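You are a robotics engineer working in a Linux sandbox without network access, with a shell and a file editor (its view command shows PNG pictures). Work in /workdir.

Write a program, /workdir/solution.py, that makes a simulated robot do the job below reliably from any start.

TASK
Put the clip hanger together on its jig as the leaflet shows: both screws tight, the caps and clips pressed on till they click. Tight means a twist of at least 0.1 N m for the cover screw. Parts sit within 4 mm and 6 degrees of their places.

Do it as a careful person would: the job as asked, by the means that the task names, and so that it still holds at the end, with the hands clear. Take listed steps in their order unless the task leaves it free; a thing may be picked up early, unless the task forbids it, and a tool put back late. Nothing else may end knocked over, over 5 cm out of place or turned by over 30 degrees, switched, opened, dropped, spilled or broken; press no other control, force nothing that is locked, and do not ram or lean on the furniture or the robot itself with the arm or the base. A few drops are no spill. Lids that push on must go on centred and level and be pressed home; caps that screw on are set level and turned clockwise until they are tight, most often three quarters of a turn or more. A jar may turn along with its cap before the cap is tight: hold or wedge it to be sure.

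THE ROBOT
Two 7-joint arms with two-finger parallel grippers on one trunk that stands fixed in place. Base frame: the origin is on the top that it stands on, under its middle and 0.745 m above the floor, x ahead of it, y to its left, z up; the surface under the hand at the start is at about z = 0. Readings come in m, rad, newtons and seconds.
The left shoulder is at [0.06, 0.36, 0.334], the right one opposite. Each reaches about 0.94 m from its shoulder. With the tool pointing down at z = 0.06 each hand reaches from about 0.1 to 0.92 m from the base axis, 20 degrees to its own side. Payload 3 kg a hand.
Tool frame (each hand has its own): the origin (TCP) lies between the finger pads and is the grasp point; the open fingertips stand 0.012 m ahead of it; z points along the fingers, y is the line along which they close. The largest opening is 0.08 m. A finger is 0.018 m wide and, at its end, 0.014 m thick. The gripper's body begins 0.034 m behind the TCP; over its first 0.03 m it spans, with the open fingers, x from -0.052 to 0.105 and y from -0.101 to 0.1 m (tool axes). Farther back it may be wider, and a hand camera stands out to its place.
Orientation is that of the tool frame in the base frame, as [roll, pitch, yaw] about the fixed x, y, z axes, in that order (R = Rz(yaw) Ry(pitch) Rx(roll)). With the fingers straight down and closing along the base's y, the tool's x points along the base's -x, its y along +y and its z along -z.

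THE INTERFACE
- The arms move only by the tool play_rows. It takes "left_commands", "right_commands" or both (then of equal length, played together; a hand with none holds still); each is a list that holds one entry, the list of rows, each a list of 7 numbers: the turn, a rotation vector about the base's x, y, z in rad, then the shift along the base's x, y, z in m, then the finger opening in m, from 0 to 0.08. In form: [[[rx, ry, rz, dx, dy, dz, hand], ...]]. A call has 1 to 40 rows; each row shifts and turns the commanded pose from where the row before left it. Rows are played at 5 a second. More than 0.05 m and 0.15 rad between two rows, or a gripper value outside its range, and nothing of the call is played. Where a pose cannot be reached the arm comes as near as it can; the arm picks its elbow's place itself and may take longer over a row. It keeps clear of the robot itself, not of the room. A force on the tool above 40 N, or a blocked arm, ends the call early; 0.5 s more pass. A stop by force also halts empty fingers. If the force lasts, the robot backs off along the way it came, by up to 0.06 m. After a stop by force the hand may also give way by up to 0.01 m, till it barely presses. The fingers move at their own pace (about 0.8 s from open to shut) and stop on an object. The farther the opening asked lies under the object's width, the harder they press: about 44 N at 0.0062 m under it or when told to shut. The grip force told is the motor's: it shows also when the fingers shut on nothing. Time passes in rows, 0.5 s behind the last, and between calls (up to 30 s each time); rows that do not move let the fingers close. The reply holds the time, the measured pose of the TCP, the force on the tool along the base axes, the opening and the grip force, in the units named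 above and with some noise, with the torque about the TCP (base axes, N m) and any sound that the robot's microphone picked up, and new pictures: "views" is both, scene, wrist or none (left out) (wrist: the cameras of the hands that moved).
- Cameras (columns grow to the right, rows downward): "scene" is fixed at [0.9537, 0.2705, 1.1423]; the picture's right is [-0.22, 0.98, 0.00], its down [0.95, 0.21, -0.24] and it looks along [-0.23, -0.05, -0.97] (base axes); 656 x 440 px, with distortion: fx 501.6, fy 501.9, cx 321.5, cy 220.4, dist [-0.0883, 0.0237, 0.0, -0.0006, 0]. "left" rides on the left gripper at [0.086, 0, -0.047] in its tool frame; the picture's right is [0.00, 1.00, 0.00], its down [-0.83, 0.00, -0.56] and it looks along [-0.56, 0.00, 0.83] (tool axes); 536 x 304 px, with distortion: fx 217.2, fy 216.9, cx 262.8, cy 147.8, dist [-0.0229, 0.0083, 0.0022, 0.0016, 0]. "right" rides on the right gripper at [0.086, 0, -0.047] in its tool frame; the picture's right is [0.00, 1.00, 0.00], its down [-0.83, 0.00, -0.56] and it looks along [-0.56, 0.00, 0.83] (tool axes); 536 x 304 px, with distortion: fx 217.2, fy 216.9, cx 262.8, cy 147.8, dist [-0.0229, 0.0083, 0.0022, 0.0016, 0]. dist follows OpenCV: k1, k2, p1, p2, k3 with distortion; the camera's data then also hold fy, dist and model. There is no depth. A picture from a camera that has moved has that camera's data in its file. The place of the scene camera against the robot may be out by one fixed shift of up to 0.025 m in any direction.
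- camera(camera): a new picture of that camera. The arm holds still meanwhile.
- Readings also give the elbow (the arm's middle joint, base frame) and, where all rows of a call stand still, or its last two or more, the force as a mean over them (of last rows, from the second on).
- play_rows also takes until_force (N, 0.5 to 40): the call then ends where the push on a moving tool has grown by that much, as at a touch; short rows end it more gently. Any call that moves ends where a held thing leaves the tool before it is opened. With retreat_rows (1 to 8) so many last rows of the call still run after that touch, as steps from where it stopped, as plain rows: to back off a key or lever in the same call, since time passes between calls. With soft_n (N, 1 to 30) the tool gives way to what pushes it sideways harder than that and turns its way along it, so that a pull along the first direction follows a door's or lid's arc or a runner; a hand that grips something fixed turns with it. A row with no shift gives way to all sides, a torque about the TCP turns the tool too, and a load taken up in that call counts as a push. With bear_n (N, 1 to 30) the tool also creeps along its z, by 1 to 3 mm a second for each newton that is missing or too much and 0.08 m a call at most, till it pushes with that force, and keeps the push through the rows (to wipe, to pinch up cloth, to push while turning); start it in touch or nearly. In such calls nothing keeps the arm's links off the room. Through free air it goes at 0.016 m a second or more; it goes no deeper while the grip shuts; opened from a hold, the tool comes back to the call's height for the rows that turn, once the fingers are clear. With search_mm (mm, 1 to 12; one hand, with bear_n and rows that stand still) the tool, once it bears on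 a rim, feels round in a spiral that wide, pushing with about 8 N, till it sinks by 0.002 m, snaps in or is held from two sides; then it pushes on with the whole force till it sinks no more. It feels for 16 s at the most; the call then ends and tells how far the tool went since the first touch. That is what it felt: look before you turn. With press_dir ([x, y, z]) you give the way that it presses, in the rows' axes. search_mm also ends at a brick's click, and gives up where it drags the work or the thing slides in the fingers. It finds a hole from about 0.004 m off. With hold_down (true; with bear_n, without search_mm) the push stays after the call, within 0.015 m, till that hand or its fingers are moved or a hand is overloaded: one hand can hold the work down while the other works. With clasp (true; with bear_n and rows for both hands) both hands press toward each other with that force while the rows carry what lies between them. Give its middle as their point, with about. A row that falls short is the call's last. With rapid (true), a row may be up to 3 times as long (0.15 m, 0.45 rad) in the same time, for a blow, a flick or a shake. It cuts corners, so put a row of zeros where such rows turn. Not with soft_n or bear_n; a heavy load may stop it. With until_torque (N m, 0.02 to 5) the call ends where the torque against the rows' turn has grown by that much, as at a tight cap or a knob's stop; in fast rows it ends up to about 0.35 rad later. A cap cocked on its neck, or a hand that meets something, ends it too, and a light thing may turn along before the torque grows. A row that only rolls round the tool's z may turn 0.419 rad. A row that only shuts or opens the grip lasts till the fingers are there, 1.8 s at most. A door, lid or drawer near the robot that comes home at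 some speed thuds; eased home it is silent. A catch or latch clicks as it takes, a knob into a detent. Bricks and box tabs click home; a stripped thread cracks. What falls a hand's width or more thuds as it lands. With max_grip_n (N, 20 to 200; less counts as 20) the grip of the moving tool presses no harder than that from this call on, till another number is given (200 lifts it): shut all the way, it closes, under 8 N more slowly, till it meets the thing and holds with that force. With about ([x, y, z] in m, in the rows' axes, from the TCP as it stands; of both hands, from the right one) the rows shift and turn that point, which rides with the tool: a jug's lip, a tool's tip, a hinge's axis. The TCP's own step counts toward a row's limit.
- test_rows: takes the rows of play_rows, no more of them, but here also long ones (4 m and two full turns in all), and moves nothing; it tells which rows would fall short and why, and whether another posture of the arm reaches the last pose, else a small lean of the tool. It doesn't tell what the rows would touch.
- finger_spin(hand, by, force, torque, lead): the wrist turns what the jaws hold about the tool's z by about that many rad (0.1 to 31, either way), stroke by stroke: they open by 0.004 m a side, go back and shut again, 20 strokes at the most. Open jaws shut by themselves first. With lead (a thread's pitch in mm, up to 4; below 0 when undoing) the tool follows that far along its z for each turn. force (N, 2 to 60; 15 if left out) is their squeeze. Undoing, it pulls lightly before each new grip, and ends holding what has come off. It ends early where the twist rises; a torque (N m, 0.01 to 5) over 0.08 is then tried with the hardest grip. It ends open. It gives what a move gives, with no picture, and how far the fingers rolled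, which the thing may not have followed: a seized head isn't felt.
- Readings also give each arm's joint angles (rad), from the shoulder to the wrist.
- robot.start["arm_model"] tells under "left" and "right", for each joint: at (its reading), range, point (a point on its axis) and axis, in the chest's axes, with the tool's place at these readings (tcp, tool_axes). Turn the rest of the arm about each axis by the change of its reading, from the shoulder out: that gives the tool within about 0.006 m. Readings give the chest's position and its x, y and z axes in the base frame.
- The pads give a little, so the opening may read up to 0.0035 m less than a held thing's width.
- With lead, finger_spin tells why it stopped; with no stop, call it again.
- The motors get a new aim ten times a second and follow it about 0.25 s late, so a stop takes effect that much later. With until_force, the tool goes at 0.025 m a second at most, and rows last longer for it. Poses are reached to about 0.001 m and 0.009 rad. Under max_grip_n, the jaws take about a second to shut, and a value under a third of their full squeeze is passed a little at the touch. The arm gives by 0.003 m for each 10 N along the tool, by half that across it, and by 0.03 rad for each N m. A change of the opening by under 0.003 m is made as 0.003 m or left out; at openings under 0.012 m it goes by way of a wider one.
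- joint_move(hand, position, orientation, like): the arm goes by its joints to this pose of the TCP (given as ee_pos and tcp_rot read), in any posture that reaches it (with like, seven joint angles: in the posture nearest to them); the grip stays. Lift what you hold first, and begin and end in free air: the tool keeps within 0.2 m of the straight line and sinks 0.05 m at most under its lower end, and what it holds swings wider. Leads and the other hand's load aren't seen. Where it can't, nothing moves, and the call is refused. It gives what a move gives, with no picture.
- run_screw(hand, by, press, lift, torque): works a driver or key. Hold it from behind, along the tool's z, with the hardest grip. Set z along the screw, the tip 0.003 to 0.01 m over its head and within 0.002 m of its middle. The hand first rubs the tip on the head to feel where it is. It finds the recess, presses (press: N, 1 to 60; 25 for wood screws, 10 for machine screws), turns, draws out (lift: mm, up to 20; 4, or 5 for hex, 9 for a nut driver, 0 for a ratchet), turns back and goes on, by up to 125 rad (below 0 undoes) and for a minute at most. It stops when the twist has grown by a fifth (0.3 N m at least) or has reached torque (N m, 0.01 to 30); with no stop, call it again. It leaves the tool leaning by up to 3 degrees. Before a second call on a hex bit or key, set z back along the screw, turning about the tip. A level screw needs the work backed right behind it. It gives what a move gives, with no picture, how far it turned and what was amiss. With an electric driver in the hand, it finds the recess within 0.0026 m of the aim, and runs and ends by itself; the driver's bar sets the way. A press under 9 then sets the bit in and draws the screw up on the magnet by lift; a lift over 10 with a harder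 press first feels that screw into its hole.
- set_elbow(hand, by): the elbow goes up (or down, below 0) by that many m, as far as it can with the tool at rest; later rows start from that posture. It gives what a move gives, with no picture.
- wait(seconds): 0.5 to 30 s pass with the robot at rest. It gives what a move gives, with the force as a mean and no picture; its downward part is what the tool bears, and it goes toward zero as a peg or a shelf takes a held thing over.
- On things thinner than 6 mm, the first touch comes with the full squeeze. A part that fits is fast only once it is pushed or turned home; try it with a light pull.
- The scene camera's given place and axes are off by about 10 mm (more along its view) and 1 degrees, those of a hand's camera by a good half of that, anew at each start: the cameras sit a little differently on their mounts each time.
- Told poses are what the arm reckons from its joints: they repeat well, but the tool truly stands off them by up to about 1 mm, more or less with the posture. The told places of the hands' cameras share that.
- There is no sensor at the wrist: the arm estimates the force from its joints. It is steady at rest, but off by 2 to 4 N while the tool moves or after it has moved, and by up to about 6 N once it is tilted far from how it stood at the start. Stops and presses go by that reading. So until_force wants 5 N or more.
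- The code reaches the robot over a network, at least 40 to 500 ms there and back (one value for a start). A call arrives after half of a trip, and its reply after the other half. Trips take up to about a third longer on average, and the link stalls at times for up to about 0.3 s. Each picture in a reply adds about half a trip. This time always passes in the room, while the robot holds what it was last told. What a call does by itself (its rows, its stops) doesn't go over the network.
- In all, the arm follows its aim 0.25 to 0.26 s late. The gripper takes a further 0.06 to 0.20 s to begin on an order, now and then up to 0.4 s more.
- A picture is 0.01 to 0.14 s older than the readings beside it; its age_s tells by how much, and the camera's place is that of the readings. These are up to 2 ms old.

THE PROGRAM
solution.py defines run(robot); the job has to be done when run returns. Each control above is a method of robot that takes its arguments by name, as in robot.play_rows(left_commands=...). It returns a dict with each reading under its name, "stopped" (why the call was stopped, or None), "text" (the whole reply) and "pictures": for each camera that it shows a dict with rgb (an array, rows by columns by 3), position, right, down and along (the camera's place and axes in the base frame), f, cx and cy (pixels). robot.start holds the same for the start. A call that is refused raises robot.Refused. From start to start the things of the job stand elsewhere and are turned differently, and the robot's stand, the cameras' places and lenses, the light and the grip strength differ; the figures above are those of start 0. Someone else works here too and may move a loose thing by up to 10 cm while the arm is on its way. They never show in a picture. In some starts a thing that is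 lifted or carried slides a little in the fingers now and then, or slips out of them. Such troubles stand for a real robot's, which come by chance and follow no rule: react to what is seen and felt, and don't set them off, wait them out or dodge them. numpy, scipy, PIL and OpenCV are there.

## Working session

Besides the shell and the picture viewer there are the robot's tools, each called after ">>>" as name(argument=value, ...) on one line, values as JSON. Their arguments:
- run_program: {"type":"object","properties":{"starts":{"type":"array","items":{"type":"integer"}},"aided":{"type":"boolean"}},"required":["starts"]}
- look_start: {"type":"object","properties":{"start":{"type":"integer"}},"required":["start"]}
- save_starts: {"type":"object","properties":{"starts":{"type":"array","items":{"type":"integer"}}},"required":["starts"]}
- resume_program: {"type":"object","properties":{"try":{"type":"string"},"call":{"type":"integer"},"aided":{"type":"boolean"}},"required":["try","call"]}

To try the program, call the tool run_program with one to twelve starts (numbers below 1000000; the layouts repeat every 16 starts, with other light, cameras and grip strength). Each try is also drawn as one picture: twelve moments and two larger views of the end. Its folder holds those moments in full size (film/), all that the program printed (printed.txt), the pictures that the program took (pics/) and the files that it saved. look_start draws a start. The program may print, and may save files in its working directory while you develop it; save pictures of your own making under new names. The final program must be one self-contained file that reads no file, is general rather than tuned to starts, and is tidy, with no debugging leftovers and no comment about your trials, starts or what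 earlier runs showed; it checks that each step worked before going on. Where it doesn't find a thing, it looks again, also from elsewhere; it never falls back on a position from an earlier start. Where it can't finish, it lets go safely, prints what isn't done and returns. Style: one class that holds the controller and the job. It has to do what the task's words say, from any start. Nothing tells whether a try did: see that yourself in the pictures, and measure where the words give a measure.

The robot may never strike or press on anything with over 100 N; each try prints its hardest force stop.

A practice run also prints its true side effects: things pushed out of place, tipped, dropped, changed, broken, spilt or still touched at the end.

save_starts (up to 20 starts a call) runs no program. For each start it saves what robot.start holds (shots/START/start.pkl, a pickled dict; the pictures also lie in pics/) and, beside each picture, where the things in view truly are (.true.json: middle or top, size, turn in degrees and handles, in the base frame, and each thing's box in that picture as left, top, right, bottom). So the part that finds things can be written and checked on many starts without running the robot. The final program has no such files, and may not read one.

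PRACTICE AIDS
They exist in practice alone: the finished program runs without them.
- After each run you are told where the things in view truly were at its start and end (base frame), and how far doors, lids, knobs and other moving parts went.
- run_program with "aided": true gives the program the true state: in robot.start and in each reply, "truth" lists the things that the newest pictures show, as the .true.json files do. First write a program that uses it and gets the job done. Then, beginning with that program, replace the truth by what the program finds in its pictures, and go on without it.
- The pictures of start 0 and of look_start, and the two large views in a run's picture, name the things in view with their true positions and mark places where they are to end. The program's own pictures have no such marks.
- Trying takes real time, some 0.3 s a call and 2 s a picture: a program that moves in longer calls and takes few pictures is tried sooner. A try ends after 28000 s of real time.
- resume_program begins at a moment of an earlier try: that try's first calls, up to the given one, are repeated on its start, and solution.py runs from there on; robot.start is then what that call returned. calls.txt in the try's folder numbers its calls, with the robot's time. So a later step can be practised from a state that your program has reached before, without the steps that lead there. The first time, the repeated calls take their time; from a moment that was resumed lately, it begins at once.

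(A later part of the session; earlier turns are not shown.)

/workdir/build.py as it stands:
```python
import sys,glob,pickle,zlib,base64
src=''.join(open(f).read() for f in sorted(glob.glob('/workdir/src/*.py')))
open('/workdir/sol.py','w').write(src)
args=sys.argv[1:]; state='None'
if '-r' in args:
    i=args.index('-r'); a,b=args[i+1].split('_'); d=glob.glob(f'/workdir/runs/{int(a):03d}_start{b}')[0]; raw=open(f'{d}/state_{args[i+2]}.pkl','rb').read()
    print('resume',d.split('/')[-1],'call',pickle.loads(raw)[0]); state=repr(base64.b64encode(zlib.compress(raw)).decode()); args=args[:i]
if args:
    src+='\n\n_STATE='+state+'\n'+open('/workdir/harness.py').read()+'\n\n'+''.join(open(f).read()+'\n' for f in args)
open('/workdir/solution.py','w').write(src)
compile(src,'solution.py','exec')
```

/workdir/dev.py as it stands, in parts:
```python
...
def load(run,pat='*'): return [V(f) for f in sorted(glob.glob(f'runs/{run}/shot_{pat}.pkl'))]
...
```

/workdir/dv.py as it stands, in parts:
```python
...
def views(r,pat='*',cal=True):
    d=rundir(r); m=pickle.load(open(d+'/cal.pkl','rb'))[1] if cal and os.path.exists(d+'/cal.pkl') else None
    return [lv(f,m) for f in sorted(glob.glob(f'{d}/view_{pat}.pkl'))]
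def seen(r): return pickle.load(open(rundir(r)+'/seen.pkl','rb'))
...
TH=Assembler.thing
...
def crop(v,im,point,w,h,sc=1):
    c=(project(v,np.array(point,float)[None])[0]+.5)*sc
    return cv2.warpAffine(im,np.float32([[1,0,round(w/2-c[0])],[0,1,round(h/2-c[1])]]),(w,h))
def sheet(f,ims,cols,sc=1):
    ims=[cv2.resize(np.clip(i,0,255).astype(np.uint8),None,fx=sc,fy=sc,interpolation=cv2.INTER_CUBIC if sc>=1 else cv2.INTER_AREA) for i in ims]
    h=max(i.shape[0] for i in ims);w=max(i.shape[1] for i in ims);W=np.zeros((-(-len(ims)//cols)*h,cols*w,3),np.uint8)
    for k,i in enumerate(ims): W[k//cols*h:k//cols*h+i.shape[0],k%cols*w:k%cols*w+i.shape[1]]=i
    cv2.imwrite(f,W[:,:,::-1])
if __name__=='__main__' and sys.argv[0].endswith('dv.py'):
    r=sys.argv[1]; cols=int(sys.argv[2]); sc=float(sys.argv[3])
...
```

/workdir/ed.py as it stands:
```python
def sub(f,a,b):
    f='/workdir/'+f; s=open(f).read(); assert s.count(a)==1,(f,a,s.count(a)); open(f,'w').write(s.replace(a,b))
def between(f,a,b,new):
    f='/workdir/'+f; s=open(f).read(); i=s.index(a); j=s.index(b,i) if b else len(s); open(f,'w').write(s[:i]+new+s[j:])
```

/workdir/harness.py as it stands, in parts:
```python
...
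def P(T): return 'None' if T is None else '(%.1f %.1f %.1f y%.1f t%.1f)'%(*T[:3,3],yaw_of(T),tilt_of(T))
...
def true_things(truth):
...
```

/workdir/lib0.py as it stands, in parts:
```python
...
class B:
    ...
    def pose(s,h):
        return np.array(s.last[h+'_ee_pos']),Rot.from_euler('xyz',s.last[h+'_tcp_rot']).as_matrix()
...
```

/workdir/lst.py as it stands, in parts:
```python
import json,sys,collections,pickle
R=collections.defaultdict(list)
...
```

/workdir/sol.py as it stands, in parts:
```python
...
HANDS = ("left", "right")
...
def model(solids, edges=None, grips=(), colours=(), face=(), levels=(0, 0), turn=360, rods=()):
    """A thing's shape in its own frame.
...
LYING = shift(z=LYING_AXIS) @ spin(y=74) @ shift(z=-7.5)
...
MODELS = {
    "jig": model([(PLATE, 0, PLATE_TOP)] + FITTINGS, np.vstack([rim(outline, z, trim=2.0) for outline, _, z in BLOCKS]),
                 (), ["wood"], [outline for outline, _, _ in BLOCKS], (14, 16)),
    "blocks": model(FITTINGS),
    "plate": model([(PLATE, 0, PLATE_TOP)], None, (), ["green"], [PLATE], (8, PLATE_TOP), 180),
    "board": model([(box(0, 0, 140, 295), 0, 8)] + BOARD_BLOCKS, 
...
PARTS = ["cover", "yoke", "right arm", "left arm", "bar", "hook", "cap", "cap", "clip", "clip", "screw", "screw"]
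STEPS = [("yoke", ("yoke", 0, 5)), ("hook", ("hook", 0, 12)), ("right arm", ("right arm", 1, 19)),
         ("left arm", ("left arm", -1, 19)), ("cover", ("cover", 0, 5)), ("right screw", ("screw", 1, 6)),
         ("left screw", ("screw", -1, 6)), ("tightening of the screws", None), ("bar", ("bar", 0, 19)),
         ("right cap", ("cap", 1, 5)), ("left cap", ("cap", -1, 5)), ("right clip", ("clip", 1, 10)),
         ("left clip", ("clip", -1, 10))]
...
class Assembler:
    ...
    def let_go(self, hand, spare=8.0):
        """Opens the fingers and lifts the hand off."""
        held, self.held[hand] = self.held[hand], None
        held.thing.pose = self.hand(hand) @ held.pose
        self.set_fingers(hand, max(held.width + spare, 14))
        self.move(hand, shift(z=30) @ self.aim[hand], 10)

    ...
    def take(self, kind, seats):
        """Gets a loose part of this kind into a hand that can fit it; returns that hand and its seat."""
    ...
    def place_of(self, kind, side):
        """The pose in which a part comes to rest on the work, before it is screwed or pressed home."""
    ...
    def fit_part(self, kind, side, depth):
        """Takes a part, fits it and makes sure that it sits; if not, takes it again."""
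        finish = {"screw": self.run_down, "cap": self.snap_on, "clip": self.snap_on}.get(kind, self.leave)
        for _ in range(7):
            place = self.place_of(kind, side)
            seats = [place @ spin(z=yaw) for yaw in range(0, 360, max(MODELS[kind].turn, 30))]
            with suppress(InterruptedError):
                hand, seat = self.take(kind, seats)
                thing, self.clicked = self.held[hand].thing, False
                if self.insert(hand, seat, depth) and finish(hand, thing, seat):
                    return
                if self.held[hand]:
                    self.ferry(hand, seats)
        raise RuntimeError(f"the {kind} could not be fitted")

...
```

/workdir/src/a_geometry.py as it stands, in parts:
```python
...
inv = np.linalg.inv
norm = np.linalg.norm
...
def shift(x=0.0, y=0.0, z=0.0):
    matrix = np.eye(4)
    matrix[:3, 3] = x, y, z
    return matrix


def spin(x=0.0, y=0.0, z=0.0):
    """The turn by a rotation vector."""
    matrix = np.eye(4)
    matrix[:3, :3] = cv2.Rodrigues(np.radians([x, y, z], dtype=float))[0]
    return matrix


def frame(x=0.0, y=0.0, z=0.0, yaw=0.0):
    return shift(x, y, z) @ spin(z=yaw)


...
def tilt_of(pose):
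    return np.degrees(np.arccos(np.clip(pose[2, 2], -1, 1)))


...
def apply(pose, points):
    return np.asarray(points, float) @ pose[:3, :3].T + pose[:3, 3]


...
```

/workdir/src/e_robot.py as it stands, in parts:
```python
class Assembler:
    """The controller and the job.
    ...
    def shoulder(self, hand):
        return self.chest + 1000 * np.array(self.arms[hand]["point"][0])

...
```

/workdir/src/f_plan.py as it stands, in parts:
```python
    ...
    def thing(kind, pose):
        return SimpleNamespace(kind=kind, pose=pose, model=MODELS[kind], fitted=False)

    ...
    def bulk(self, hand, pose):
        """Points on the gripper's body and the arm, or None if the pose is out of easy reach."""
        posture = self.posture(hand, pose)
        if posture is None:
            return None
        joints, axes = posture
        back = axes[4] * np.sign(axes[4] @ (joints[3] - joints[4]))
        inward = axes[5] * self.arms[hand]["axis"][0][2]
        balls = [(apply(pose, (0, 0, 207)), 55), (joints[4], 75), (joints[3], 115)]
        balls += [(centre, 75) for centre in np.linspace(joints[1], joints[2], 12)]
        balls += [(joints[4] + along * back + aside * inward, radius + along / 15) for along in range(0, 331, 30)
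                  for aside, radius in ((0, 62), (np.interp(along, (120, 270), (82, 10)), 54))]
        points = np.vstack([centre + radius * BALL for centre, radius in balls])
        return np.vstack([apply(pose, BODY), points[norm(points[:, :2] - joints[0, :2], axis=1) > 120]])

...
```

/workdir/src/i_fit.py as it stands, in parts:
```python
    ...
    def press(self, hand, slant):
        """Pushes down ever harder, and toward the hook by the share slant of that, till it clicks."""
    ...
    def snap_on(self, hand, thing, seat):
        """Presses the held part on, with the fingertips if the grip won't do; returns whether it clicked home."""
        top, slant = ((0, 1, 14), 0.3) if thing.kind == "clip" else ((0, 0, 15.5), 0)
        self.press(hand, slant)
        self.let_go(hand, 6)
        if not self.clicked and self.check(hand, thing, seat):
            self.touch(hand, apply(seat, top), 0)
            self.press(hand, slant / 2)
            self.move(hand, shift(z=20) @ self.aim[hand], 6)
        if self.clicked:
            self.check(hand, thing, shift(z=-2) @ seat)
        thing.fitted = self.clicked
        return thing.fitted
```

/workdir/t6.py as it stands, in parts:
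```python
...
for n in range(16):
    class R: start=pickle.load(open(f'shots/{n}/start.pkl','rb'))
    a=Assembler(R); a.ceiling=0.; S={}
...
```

```bash
cd /workdir; cat > e1.py <<'E'
from ed import *
f='src/f_plan.py'
sub(f,''', (joints[4], 75), (joints[3], 115)]
''',''', (joints[4], 75)]
        balls += [(joints[3] + aside * axes[3], 72) for aside in (-70, 0, 70)]
''')
f='src/i_fit.py'
sub(f,'''        self.press(hand, slant)
        self.let_go(hand, 6)
''','''        with suppress(InterruptedError):
            self.press(hand, slant)
            self.let_go(hand, 6)
''')
E
python3 e1.py; python3 build.py; ls shots | tr '\n' ' '; ls shots/9 shots/9/pics; nproc; cat > sim.py <<'E'
# plans the whole job offline on true layouts
exec(open('dv.py').read())
import json,multiprocessing as mp
def world(n):
    s=pickle.load(open(f'shots/{n}/start.pkl','rb'))
    class R: start=s
    a=Assembler(R); a.ceiling=0; seen={}
    for f in glob.glob(f'shots/{n}/pics/*.true.json'):
        j=json.load(open(f)); j=j['things'] if isinstance(j,dict) else j
        for t in j: seen[t['name'],tuple(np.round(t['centre'],2))]=t
    for k,T,p,t in true_things(list(seen.values())):
        if k=='screw': T=frame(*p[:2],8*(p[2]>8),t['yaw'])@LYING
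        if k=='leaflet': T[2,3]=0
        if k=='hook': T[2,3]=max(T[2,3],0)+.5
        if k=='cap': T=shift(*T[:3,3])
        if k in PARTS and k!='screw' and T[2,3]<1.5 and k!='hook': T[2,3]=0
        a.things.append(TH(k,T))
    a.jig=TH('jig',frame(415,20,0,90) if n%16==9 else frame(665,170,0,90)); a.things.append(a.jig)
    return a
def job(n):
    a=world(n); out=[]
    a.inspect=lambda h,t:[1]
    def pick(h,t,hold,v): a.held[h]=SimpleNamespace(thing=t,width=hold.width,pose=inv(hold.pose)); out.append(h[0]+('%d'%tilt_of(t.pose@hold.pose) if tilt_of(t.pose@hold.pose)>2 else '')); return True
    def put(h,pose): a.held[h].thing.pose=pose; a.held[h]=None
    def survey(): raise RuntimeError('unseen')
    a.pick,a.put_down,a.survey=pick,put,survey
    for name,part in STEPS:
        if not part: continue
        kind,side,_=part; out.append(' '+kind[:2]+':'); t0=time.time()
        try:
            place=a.place_of(kind,side); seats=[place@spin(z=y) for y in range(0,360,max(MODELS[kind].turn,30))]
            h,seat=a.take(kind,seats); t=a.held[h].thing; a.held[h]=None
        except RuntimeError as e:
            lo=[t for t in a.things if t.kind==kind and not t.fitted]
            out.append('?' if not lo else 'FAIL'+P(lo[0].pose)); seat=place
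            t=lo[0] if lo else TH(kind,place)
            if not lo: a.things.append(t)
        t.pose=seat@shift(z=-5*(kind=='screw')); t.fitted=True
        if time.time()-t0>10: out.append('(%ds)'%(time.time()-t0))
    return '%d %s'%(n,''.join(out))
if __name__=='__main__' and sys.argv[0]=='sim.py':
    ns=[int(x) for x in sys.argv[1:]] or sorted(int(d.split('/')[1]) for d in glob.glob('shots/*'))
    with mp.Pool(4) as p:
        for s in p.imap(job,ns):
            if sys.argv[1:] or 'FAIL' in s or 's)' in s or max(len(re.sub(r'\d','',x)) for x in s.split())>5: print(s[:330],flush=True)
E
sed -i 's/^import json,/import re,json,/' sim.py; time OMP_NUM_THREADS=1 python3 sim.py
```

```text
< truncated: earlier output is in /tmp/bash_jobs.1000/db7d1e7d10f6/stdout >
 109 11 110 111 112 113 114 115 116 117 118 119 12 120 121 122 123 124 125 126 127 128 129 13 130 131 132 133 134 135 136 137 138 139 14 15 2 3 4 5 6 7 8 9 shots/9:
pics
start.pkl

shots/9/pics:
000_left.json
000_left.png
000_left.true.json
000_right.json
000_right.png
000_right.true.json
000_scene.json
000_scene.png
000_scene.true.json
2
0  yo:r10l(11s) ho:l ri:l le:l co:l sc:rl45(11s) sc:rl45 ba:l ca:l ca:r cl:l10l cl:l20l
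1  yo:rl(11s) ho:rl ri:l le:l co:l sc:rl45(24s) sc:rl45(12s) ba:l ca:l ca:l cl:l cl:l
3  yo:rl ho:rl ri:l le:rl co:rl sc:rl45(20s) sc:r20l45(26s) ba:l ca:l ca:r10r(12s) cl:l cl:l
4  yo:rl ho:rl ri:l le:l10l co:l sc:rl45(17s) sc:rl45 ba:l10l ca:l ca:r cl:l cl:l19l
5  yo:rl ho:rl ri:l le:r10l(10s) co:l sc:r45l45(16s) sc:rl45(10s) ba:l ca:l10l ca:l10r cl:l cl:ll
6  yo:rl ho:l ri:l le:l co:l sc:r45l45 sc:FAIL(740.0 -220.9 2.2 y15.0 t74.0) ba:l ca:l ca:l10l cl:l cl:l
7  yo:rl ho:r10l ri:l le:l co:l sc:r10l45(23s) sc:l30l45(14s) ba:l ca:l ca:l cl:l cl:l
8  yo:rl ho:r10l ri:l le:r10l co:l sc:rl45(15s) sc:rl45 ba:l ca:rl ca:l10l cl:l cl:l
9  yo:r ho:FAIL(269.0 -487.6 3.5 y-35.0 t0.0)(26s) ri:l le:lr co:l sc:rl45 sc:? ba:l ca:l ca:l19l(11s) cl:l cl:rr
10  yo:rl ho:rl ri:ll le:r10l(10s) co:l sc:rl45(17s) sc:rl45(14s) ba:l ca:l ca:l cl:l cl:l
11  yo:rl ho:rl ri:l le:l19l(16s) co:l sc:l45 sc:r45l45 ba:l19l ca:l ca:r10r cl:l cl:l
12  yo:rl ho:rl ri:l le:l co:l sc:rl45(23s) sc:r10l45(11s) ba:l19l ca:l ca:l10l cl:ll cl:l10l
13  yo:r10l(11s) ho:rl ri:ll le:l co:l sc:ll45(36s) sc:r10l45(14s) ba:l ca:l10l ca:l10l cl:l cl:l
14  yo:l ho:rl ri:l le:l co:l sc:ll45(24s) sc:r20l45(10s) ba:l ca:l ca:l cl:l cl:l
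15  yo:rl ho:rl ri:ll le:rl co:l sc:rl45(13s) sc:rl45(17s) ba:l ca:l ca:l cl:l cl:l
100  yo:rl ho:rl ri:l le:l10l co:l sc:rl45(17s) sc:rl45 ba:l10l ca:l ca:r cl:l cl:l19l
101  yo:rl ho:rl ri:l le:r10l(10s) co:l sc:r45l45(16s) sc:rl45 ba:l ca:l10l ca:l10r cl:l cl:ll
102  yo:rl ho:l ri:l le:l co:l sc:r45l45 sc:FAIL(740.0 -220.9 2.2 y15.0 t74.0) ba:l ca:l ca:l10l cl:l cl:l
103  yo:rl ho:r10l ri:l le:l co:l sc:r10l45(23s) sc:l30l45(14s) ba:l ca:l ca:l cl:l cl:l
104  yo:rl ho:r10l ri:l le:r10l co:l sc:l45 sc:rl45 ba:l ca:rl(10s) ca:l10l cl:l cl:l
105  yo:r ho:FAIL(269.0 -487.6 3.5 y-35.0 t0.0)(25s) ri:l le:lr co:l sc:r45 sc:rl45 ba:l ca:l ca:? cl:l cl:?
106  yo:rl ho:rl ri:ll le:r10l(10s) co:l sc:rl45(18s) sc:rl45(16s) ba:l ca:l ca:l cl:l cl:l
107  yo:rl ho:rl ri:l le:l19l(18s) co:l sc:? sc:? ba:l19l ca:l ca:r10r cl:l cl:l
108  yo:rl ho:rl ri:l le:l co:l sc:rl45(24s) sc:r10l45(12s) ba:l19l ca:l ca:l10l cl:ll cl:l10l
109  yo:r10l(12s) ho:rl ri:ll le:l co:l sc:ll45(36s) sc:r10l45(15s) ba:l ca:l10l ca:l10l cl:l cl:l
110  yo:l ho:rl ri:l le:l co:l sc:ll45(24s) sc:r20l45(11s) ba:l ca:l ca:l cl:l cl:l
111  yo:rl ho:rl ri:ll le:rl co:l sc:rl45(17s) sc:? ba:l ca:l ca:l cl:l cl:l
112  yo:r10l(10s) ho:l ri:l le:l co:l sc:rl45(10s) sc:rl45 ba:l ca:l ca:r cl:l10l cl:l20l
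113  yo:rl(11s) ho:rl ri:l le:l co:l sc:rl45(25s) sc:rl45(12s) ba:l ca:l ca:l cl:l cl:l
115  yo:rl ho:rl ri:l le:rl co:rl sc:rl45(19s) sc:r20l45(26s) ba:l ca:l ca:r10r(13s) cl:l cl:l
116  yo:rl ho:rl ri:l le:l10l co:l sc:rl45(17s) sc:rl45(10s) ba:l10l ca:l ca:r cl:l cl:l19l
117  yo:rl ho:rl ri:l le:r10l(10s) co:l sc:r45l45(32s) sc:rl45(10s) ba:l ca:l10l ca:l10r cl:l cl:ll
118  yo:rl ho:l ri:l le:l co:l sc:r45l45(10s) sc:FAIL(740.0 -220.9 2.2 y15.0 t74.0) ba:l ca:l ca:l10l cl:l cl:l
119  yo:rl ho:r10l ri:l le:l co:l sc:r10l45(24s) sc:l30l45(16s) ba:l ca:l ca:l cl:l cl:l
120  yo:rl ho:r10l ri:l le:r10l(10s) co:l sc:l45 sc:rl45 ba:l ca:rl(10s) ca:l10l cl:l cl:l
121  yo:r ho:FAIL(269.0 -487.6 3.5 y-35.0 t0.0)(29s) ri:l le:lr co:l10l sc:rr45(10s) sc:? ba:l ca:l ca:l19l(12s) cl:l cl:FAIL(174.3 204.2 0.0 y-133.0 t0.0)
122  yo:rl ho:rl ri:ll le:r10l(11s) co:l sc:rl45(18s) sc:rl45(16s) ba:l ca:l ca:l cl:l cl:l
123  yo:rl ho:rl ri:l le:l19l(18s) co:l sc:l45 sc:? ba:l ca:l ca:r10r cl:l cl:l
124  yo:rl ho:rl ri:l le:l co:l sc:rl45(24s) sc:r10l45(12s) ba:l19l ca:l ca:l10l cl:ll cl:l10l
Still running in the background as job /tmp/bash_jobs.1000/db7d1e7d10f6 (pid 9868).
```

```bash
cd /workdir; kill -- -$(cat /tmp/bash_jobs.1000/db7d1e7d10f6/pid) 2>/dev/null; python3 - <<'E'
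exec(open('sim.py').read())
a=world(121)
im=np.full((900,1250,3),255,np.uint8)
def px(p): return np.int32(np.c_[625-p[:,1],  850-p[:,0]])
for t in a.things:
    for pr in t.model.prisms: cv2.polylines(im,[cv2.convexHull(px(apply(t.pose,pr)))],True,(0,0,0) if t.kind not in PARTS else (0,0,255),1)
    print(t.kind,P(t.pose),end='; ')
for h in HANDS: cv2.circle(im,tuple(px(a.shoulder(h)[None])[0]),300,(255,0,0),1)
s=cv2.imread('shots/121/pics/000_scene.png')
cv2.imwrite('v/a.png',np.hstack([cv2.resize(im[200:],None,fx=.63,fy=.63,interpolation=cv2.INTER_AREA)[:440],s]))
E
```

```text
base (59.9 359.8 0.0 y0.0 t0.0); base (59.9 -360.2 0.0 y0.0 t0.0); yoke (461.0 -384.0 8.5 y164.0 t0.0); hook (269.0 -487.6 3.5 y-35.0 t0.0); left arm (338.1 -213.6 0.0 y153.0 t0.0); right arm (374.8 278.6 0.0 y11.0 t0.0); cover (312.0 -340.0 18.5 y164.0 t0.0); bar (412.8 373.5 0.0 y179.0 t0.0); screw (573.7 -334.3 2.2 y-158.0 t74.0); cap (540.0 103.0 0.0 y0.0 t0.0); clip (467.4 547.3 0.0 y165.0 t0.0); cap (279.0 542.0 0.0 y0.0 t0.0); clip (174.3 204.2 0.0 y-133.0 t0.0); board (380.0 -401.0 0.0 y74.0 t0.0); leaflet (290.0 -58.0 0.0 y90.0 t0.0); jig (415.0 20.0 0.0 y90.0 t0.0); 
```

View /workdir/v/a.png

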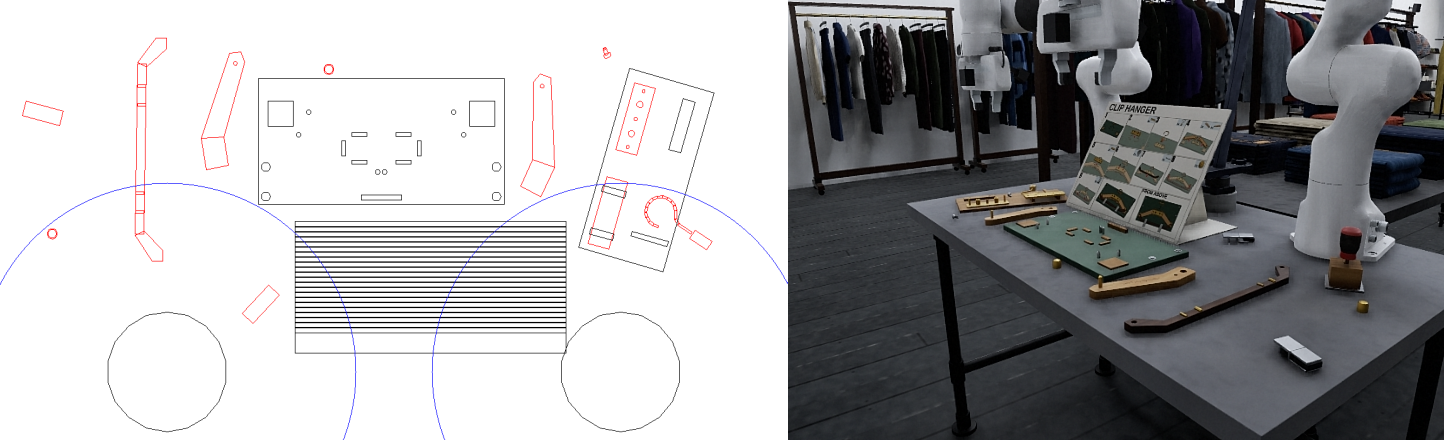

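```bash
cd /workdir; python3 - <<'E'
exec(open('sim.py').read())
for n in range(16):
    o=[]
    for m in range(n,140,16):
        for f in glob.glob(f'shots/{m}/pics/*scene.true.json'):
            j=json.load(open(f)); j=j['things'] if isinstance(j,dict) else j
            o+=[(t['name'][-5:],t['tilt']) for t in j if t['tilt']>3 and not ('screw' in t['name'] and 72<t['tilt']<76) and t['name'] in _KIND and t['name']!='leaflet']
    print(n,sorted(set(o)),end=' | ')
vs=views('36_230','*survey'); p=np.array([747,-219,8.])
vs=sorted(vs,key=lambda v:norm(v.pose[:3,3]-p))[:3]
print([(p.round(),t['tilt'],t['yaw']) for k,T,p,t in true_things(vs[0].truth) if k=='screw'],[(k,P(T)) for k,T,f in views('36_230','*pick')[0].things if k in('screw','board')])
sheet('v/a.png',[crop(v,cv2.resize(v.raw,None,fx=7,fy=7,interpolation=cv2.INTER_CUBIC),p,300,300,7) for v in vs],3)
E
```

```text
0 [('river', 82)] | 1 [(' hook', 9), ('river', 82)] | 2 [(' hook', 4), ('river', 82)] | 3 [(' hook', 7), ('river', 82)] | 4 [('river', 82)] | 5 [('river', 82)] | 6 [(' hook', 9), ('river', 82), ('screw', 29)] | 7 [('river', 82)] | 8 [('river', 82)] | 9 [('river', 82)] | 10 [('river', 82)] | 11 [(' yoke', 17), ('river', 82)] | 12 [('river', 82)] | 13 [('river', 82)] | 14 [(' hook', 6), ('river', 82)] | 15 [('river', 82)] | [(array([ 672., -365.,    4.]), 74, -49.0), (array([ 747., -219.,    8.]), 29, 15.0)] [('board', '(595.0 -209.7 -0.0 y86.7 t0.0)'), ('screw', '(742.4 -218.5 2.2 y0.0 t74.0)'), ('screw', '(661.4 -365.5 2.2 y0.0 t74.0)')]
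```

View /workdir/v/a.png

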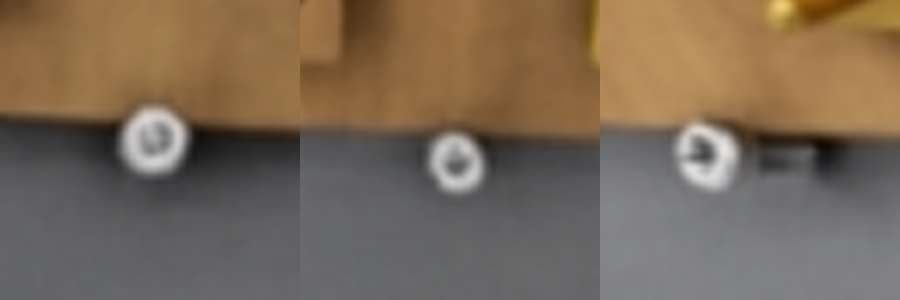

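```bash
cd /workdir && wc -l src/*
```

```text
  132 src/a_geometry.py
  164 src/b_models.py
   45 src/c_camera.py
  406 src/d_vision.py
  168 src/e_robot.py
  118 src/f_plan.py
  146 src/g_survey.py
  219 src/h_pick.py
  226 src/i_fit.py
   75 src/j_job.py
 1699 total
```

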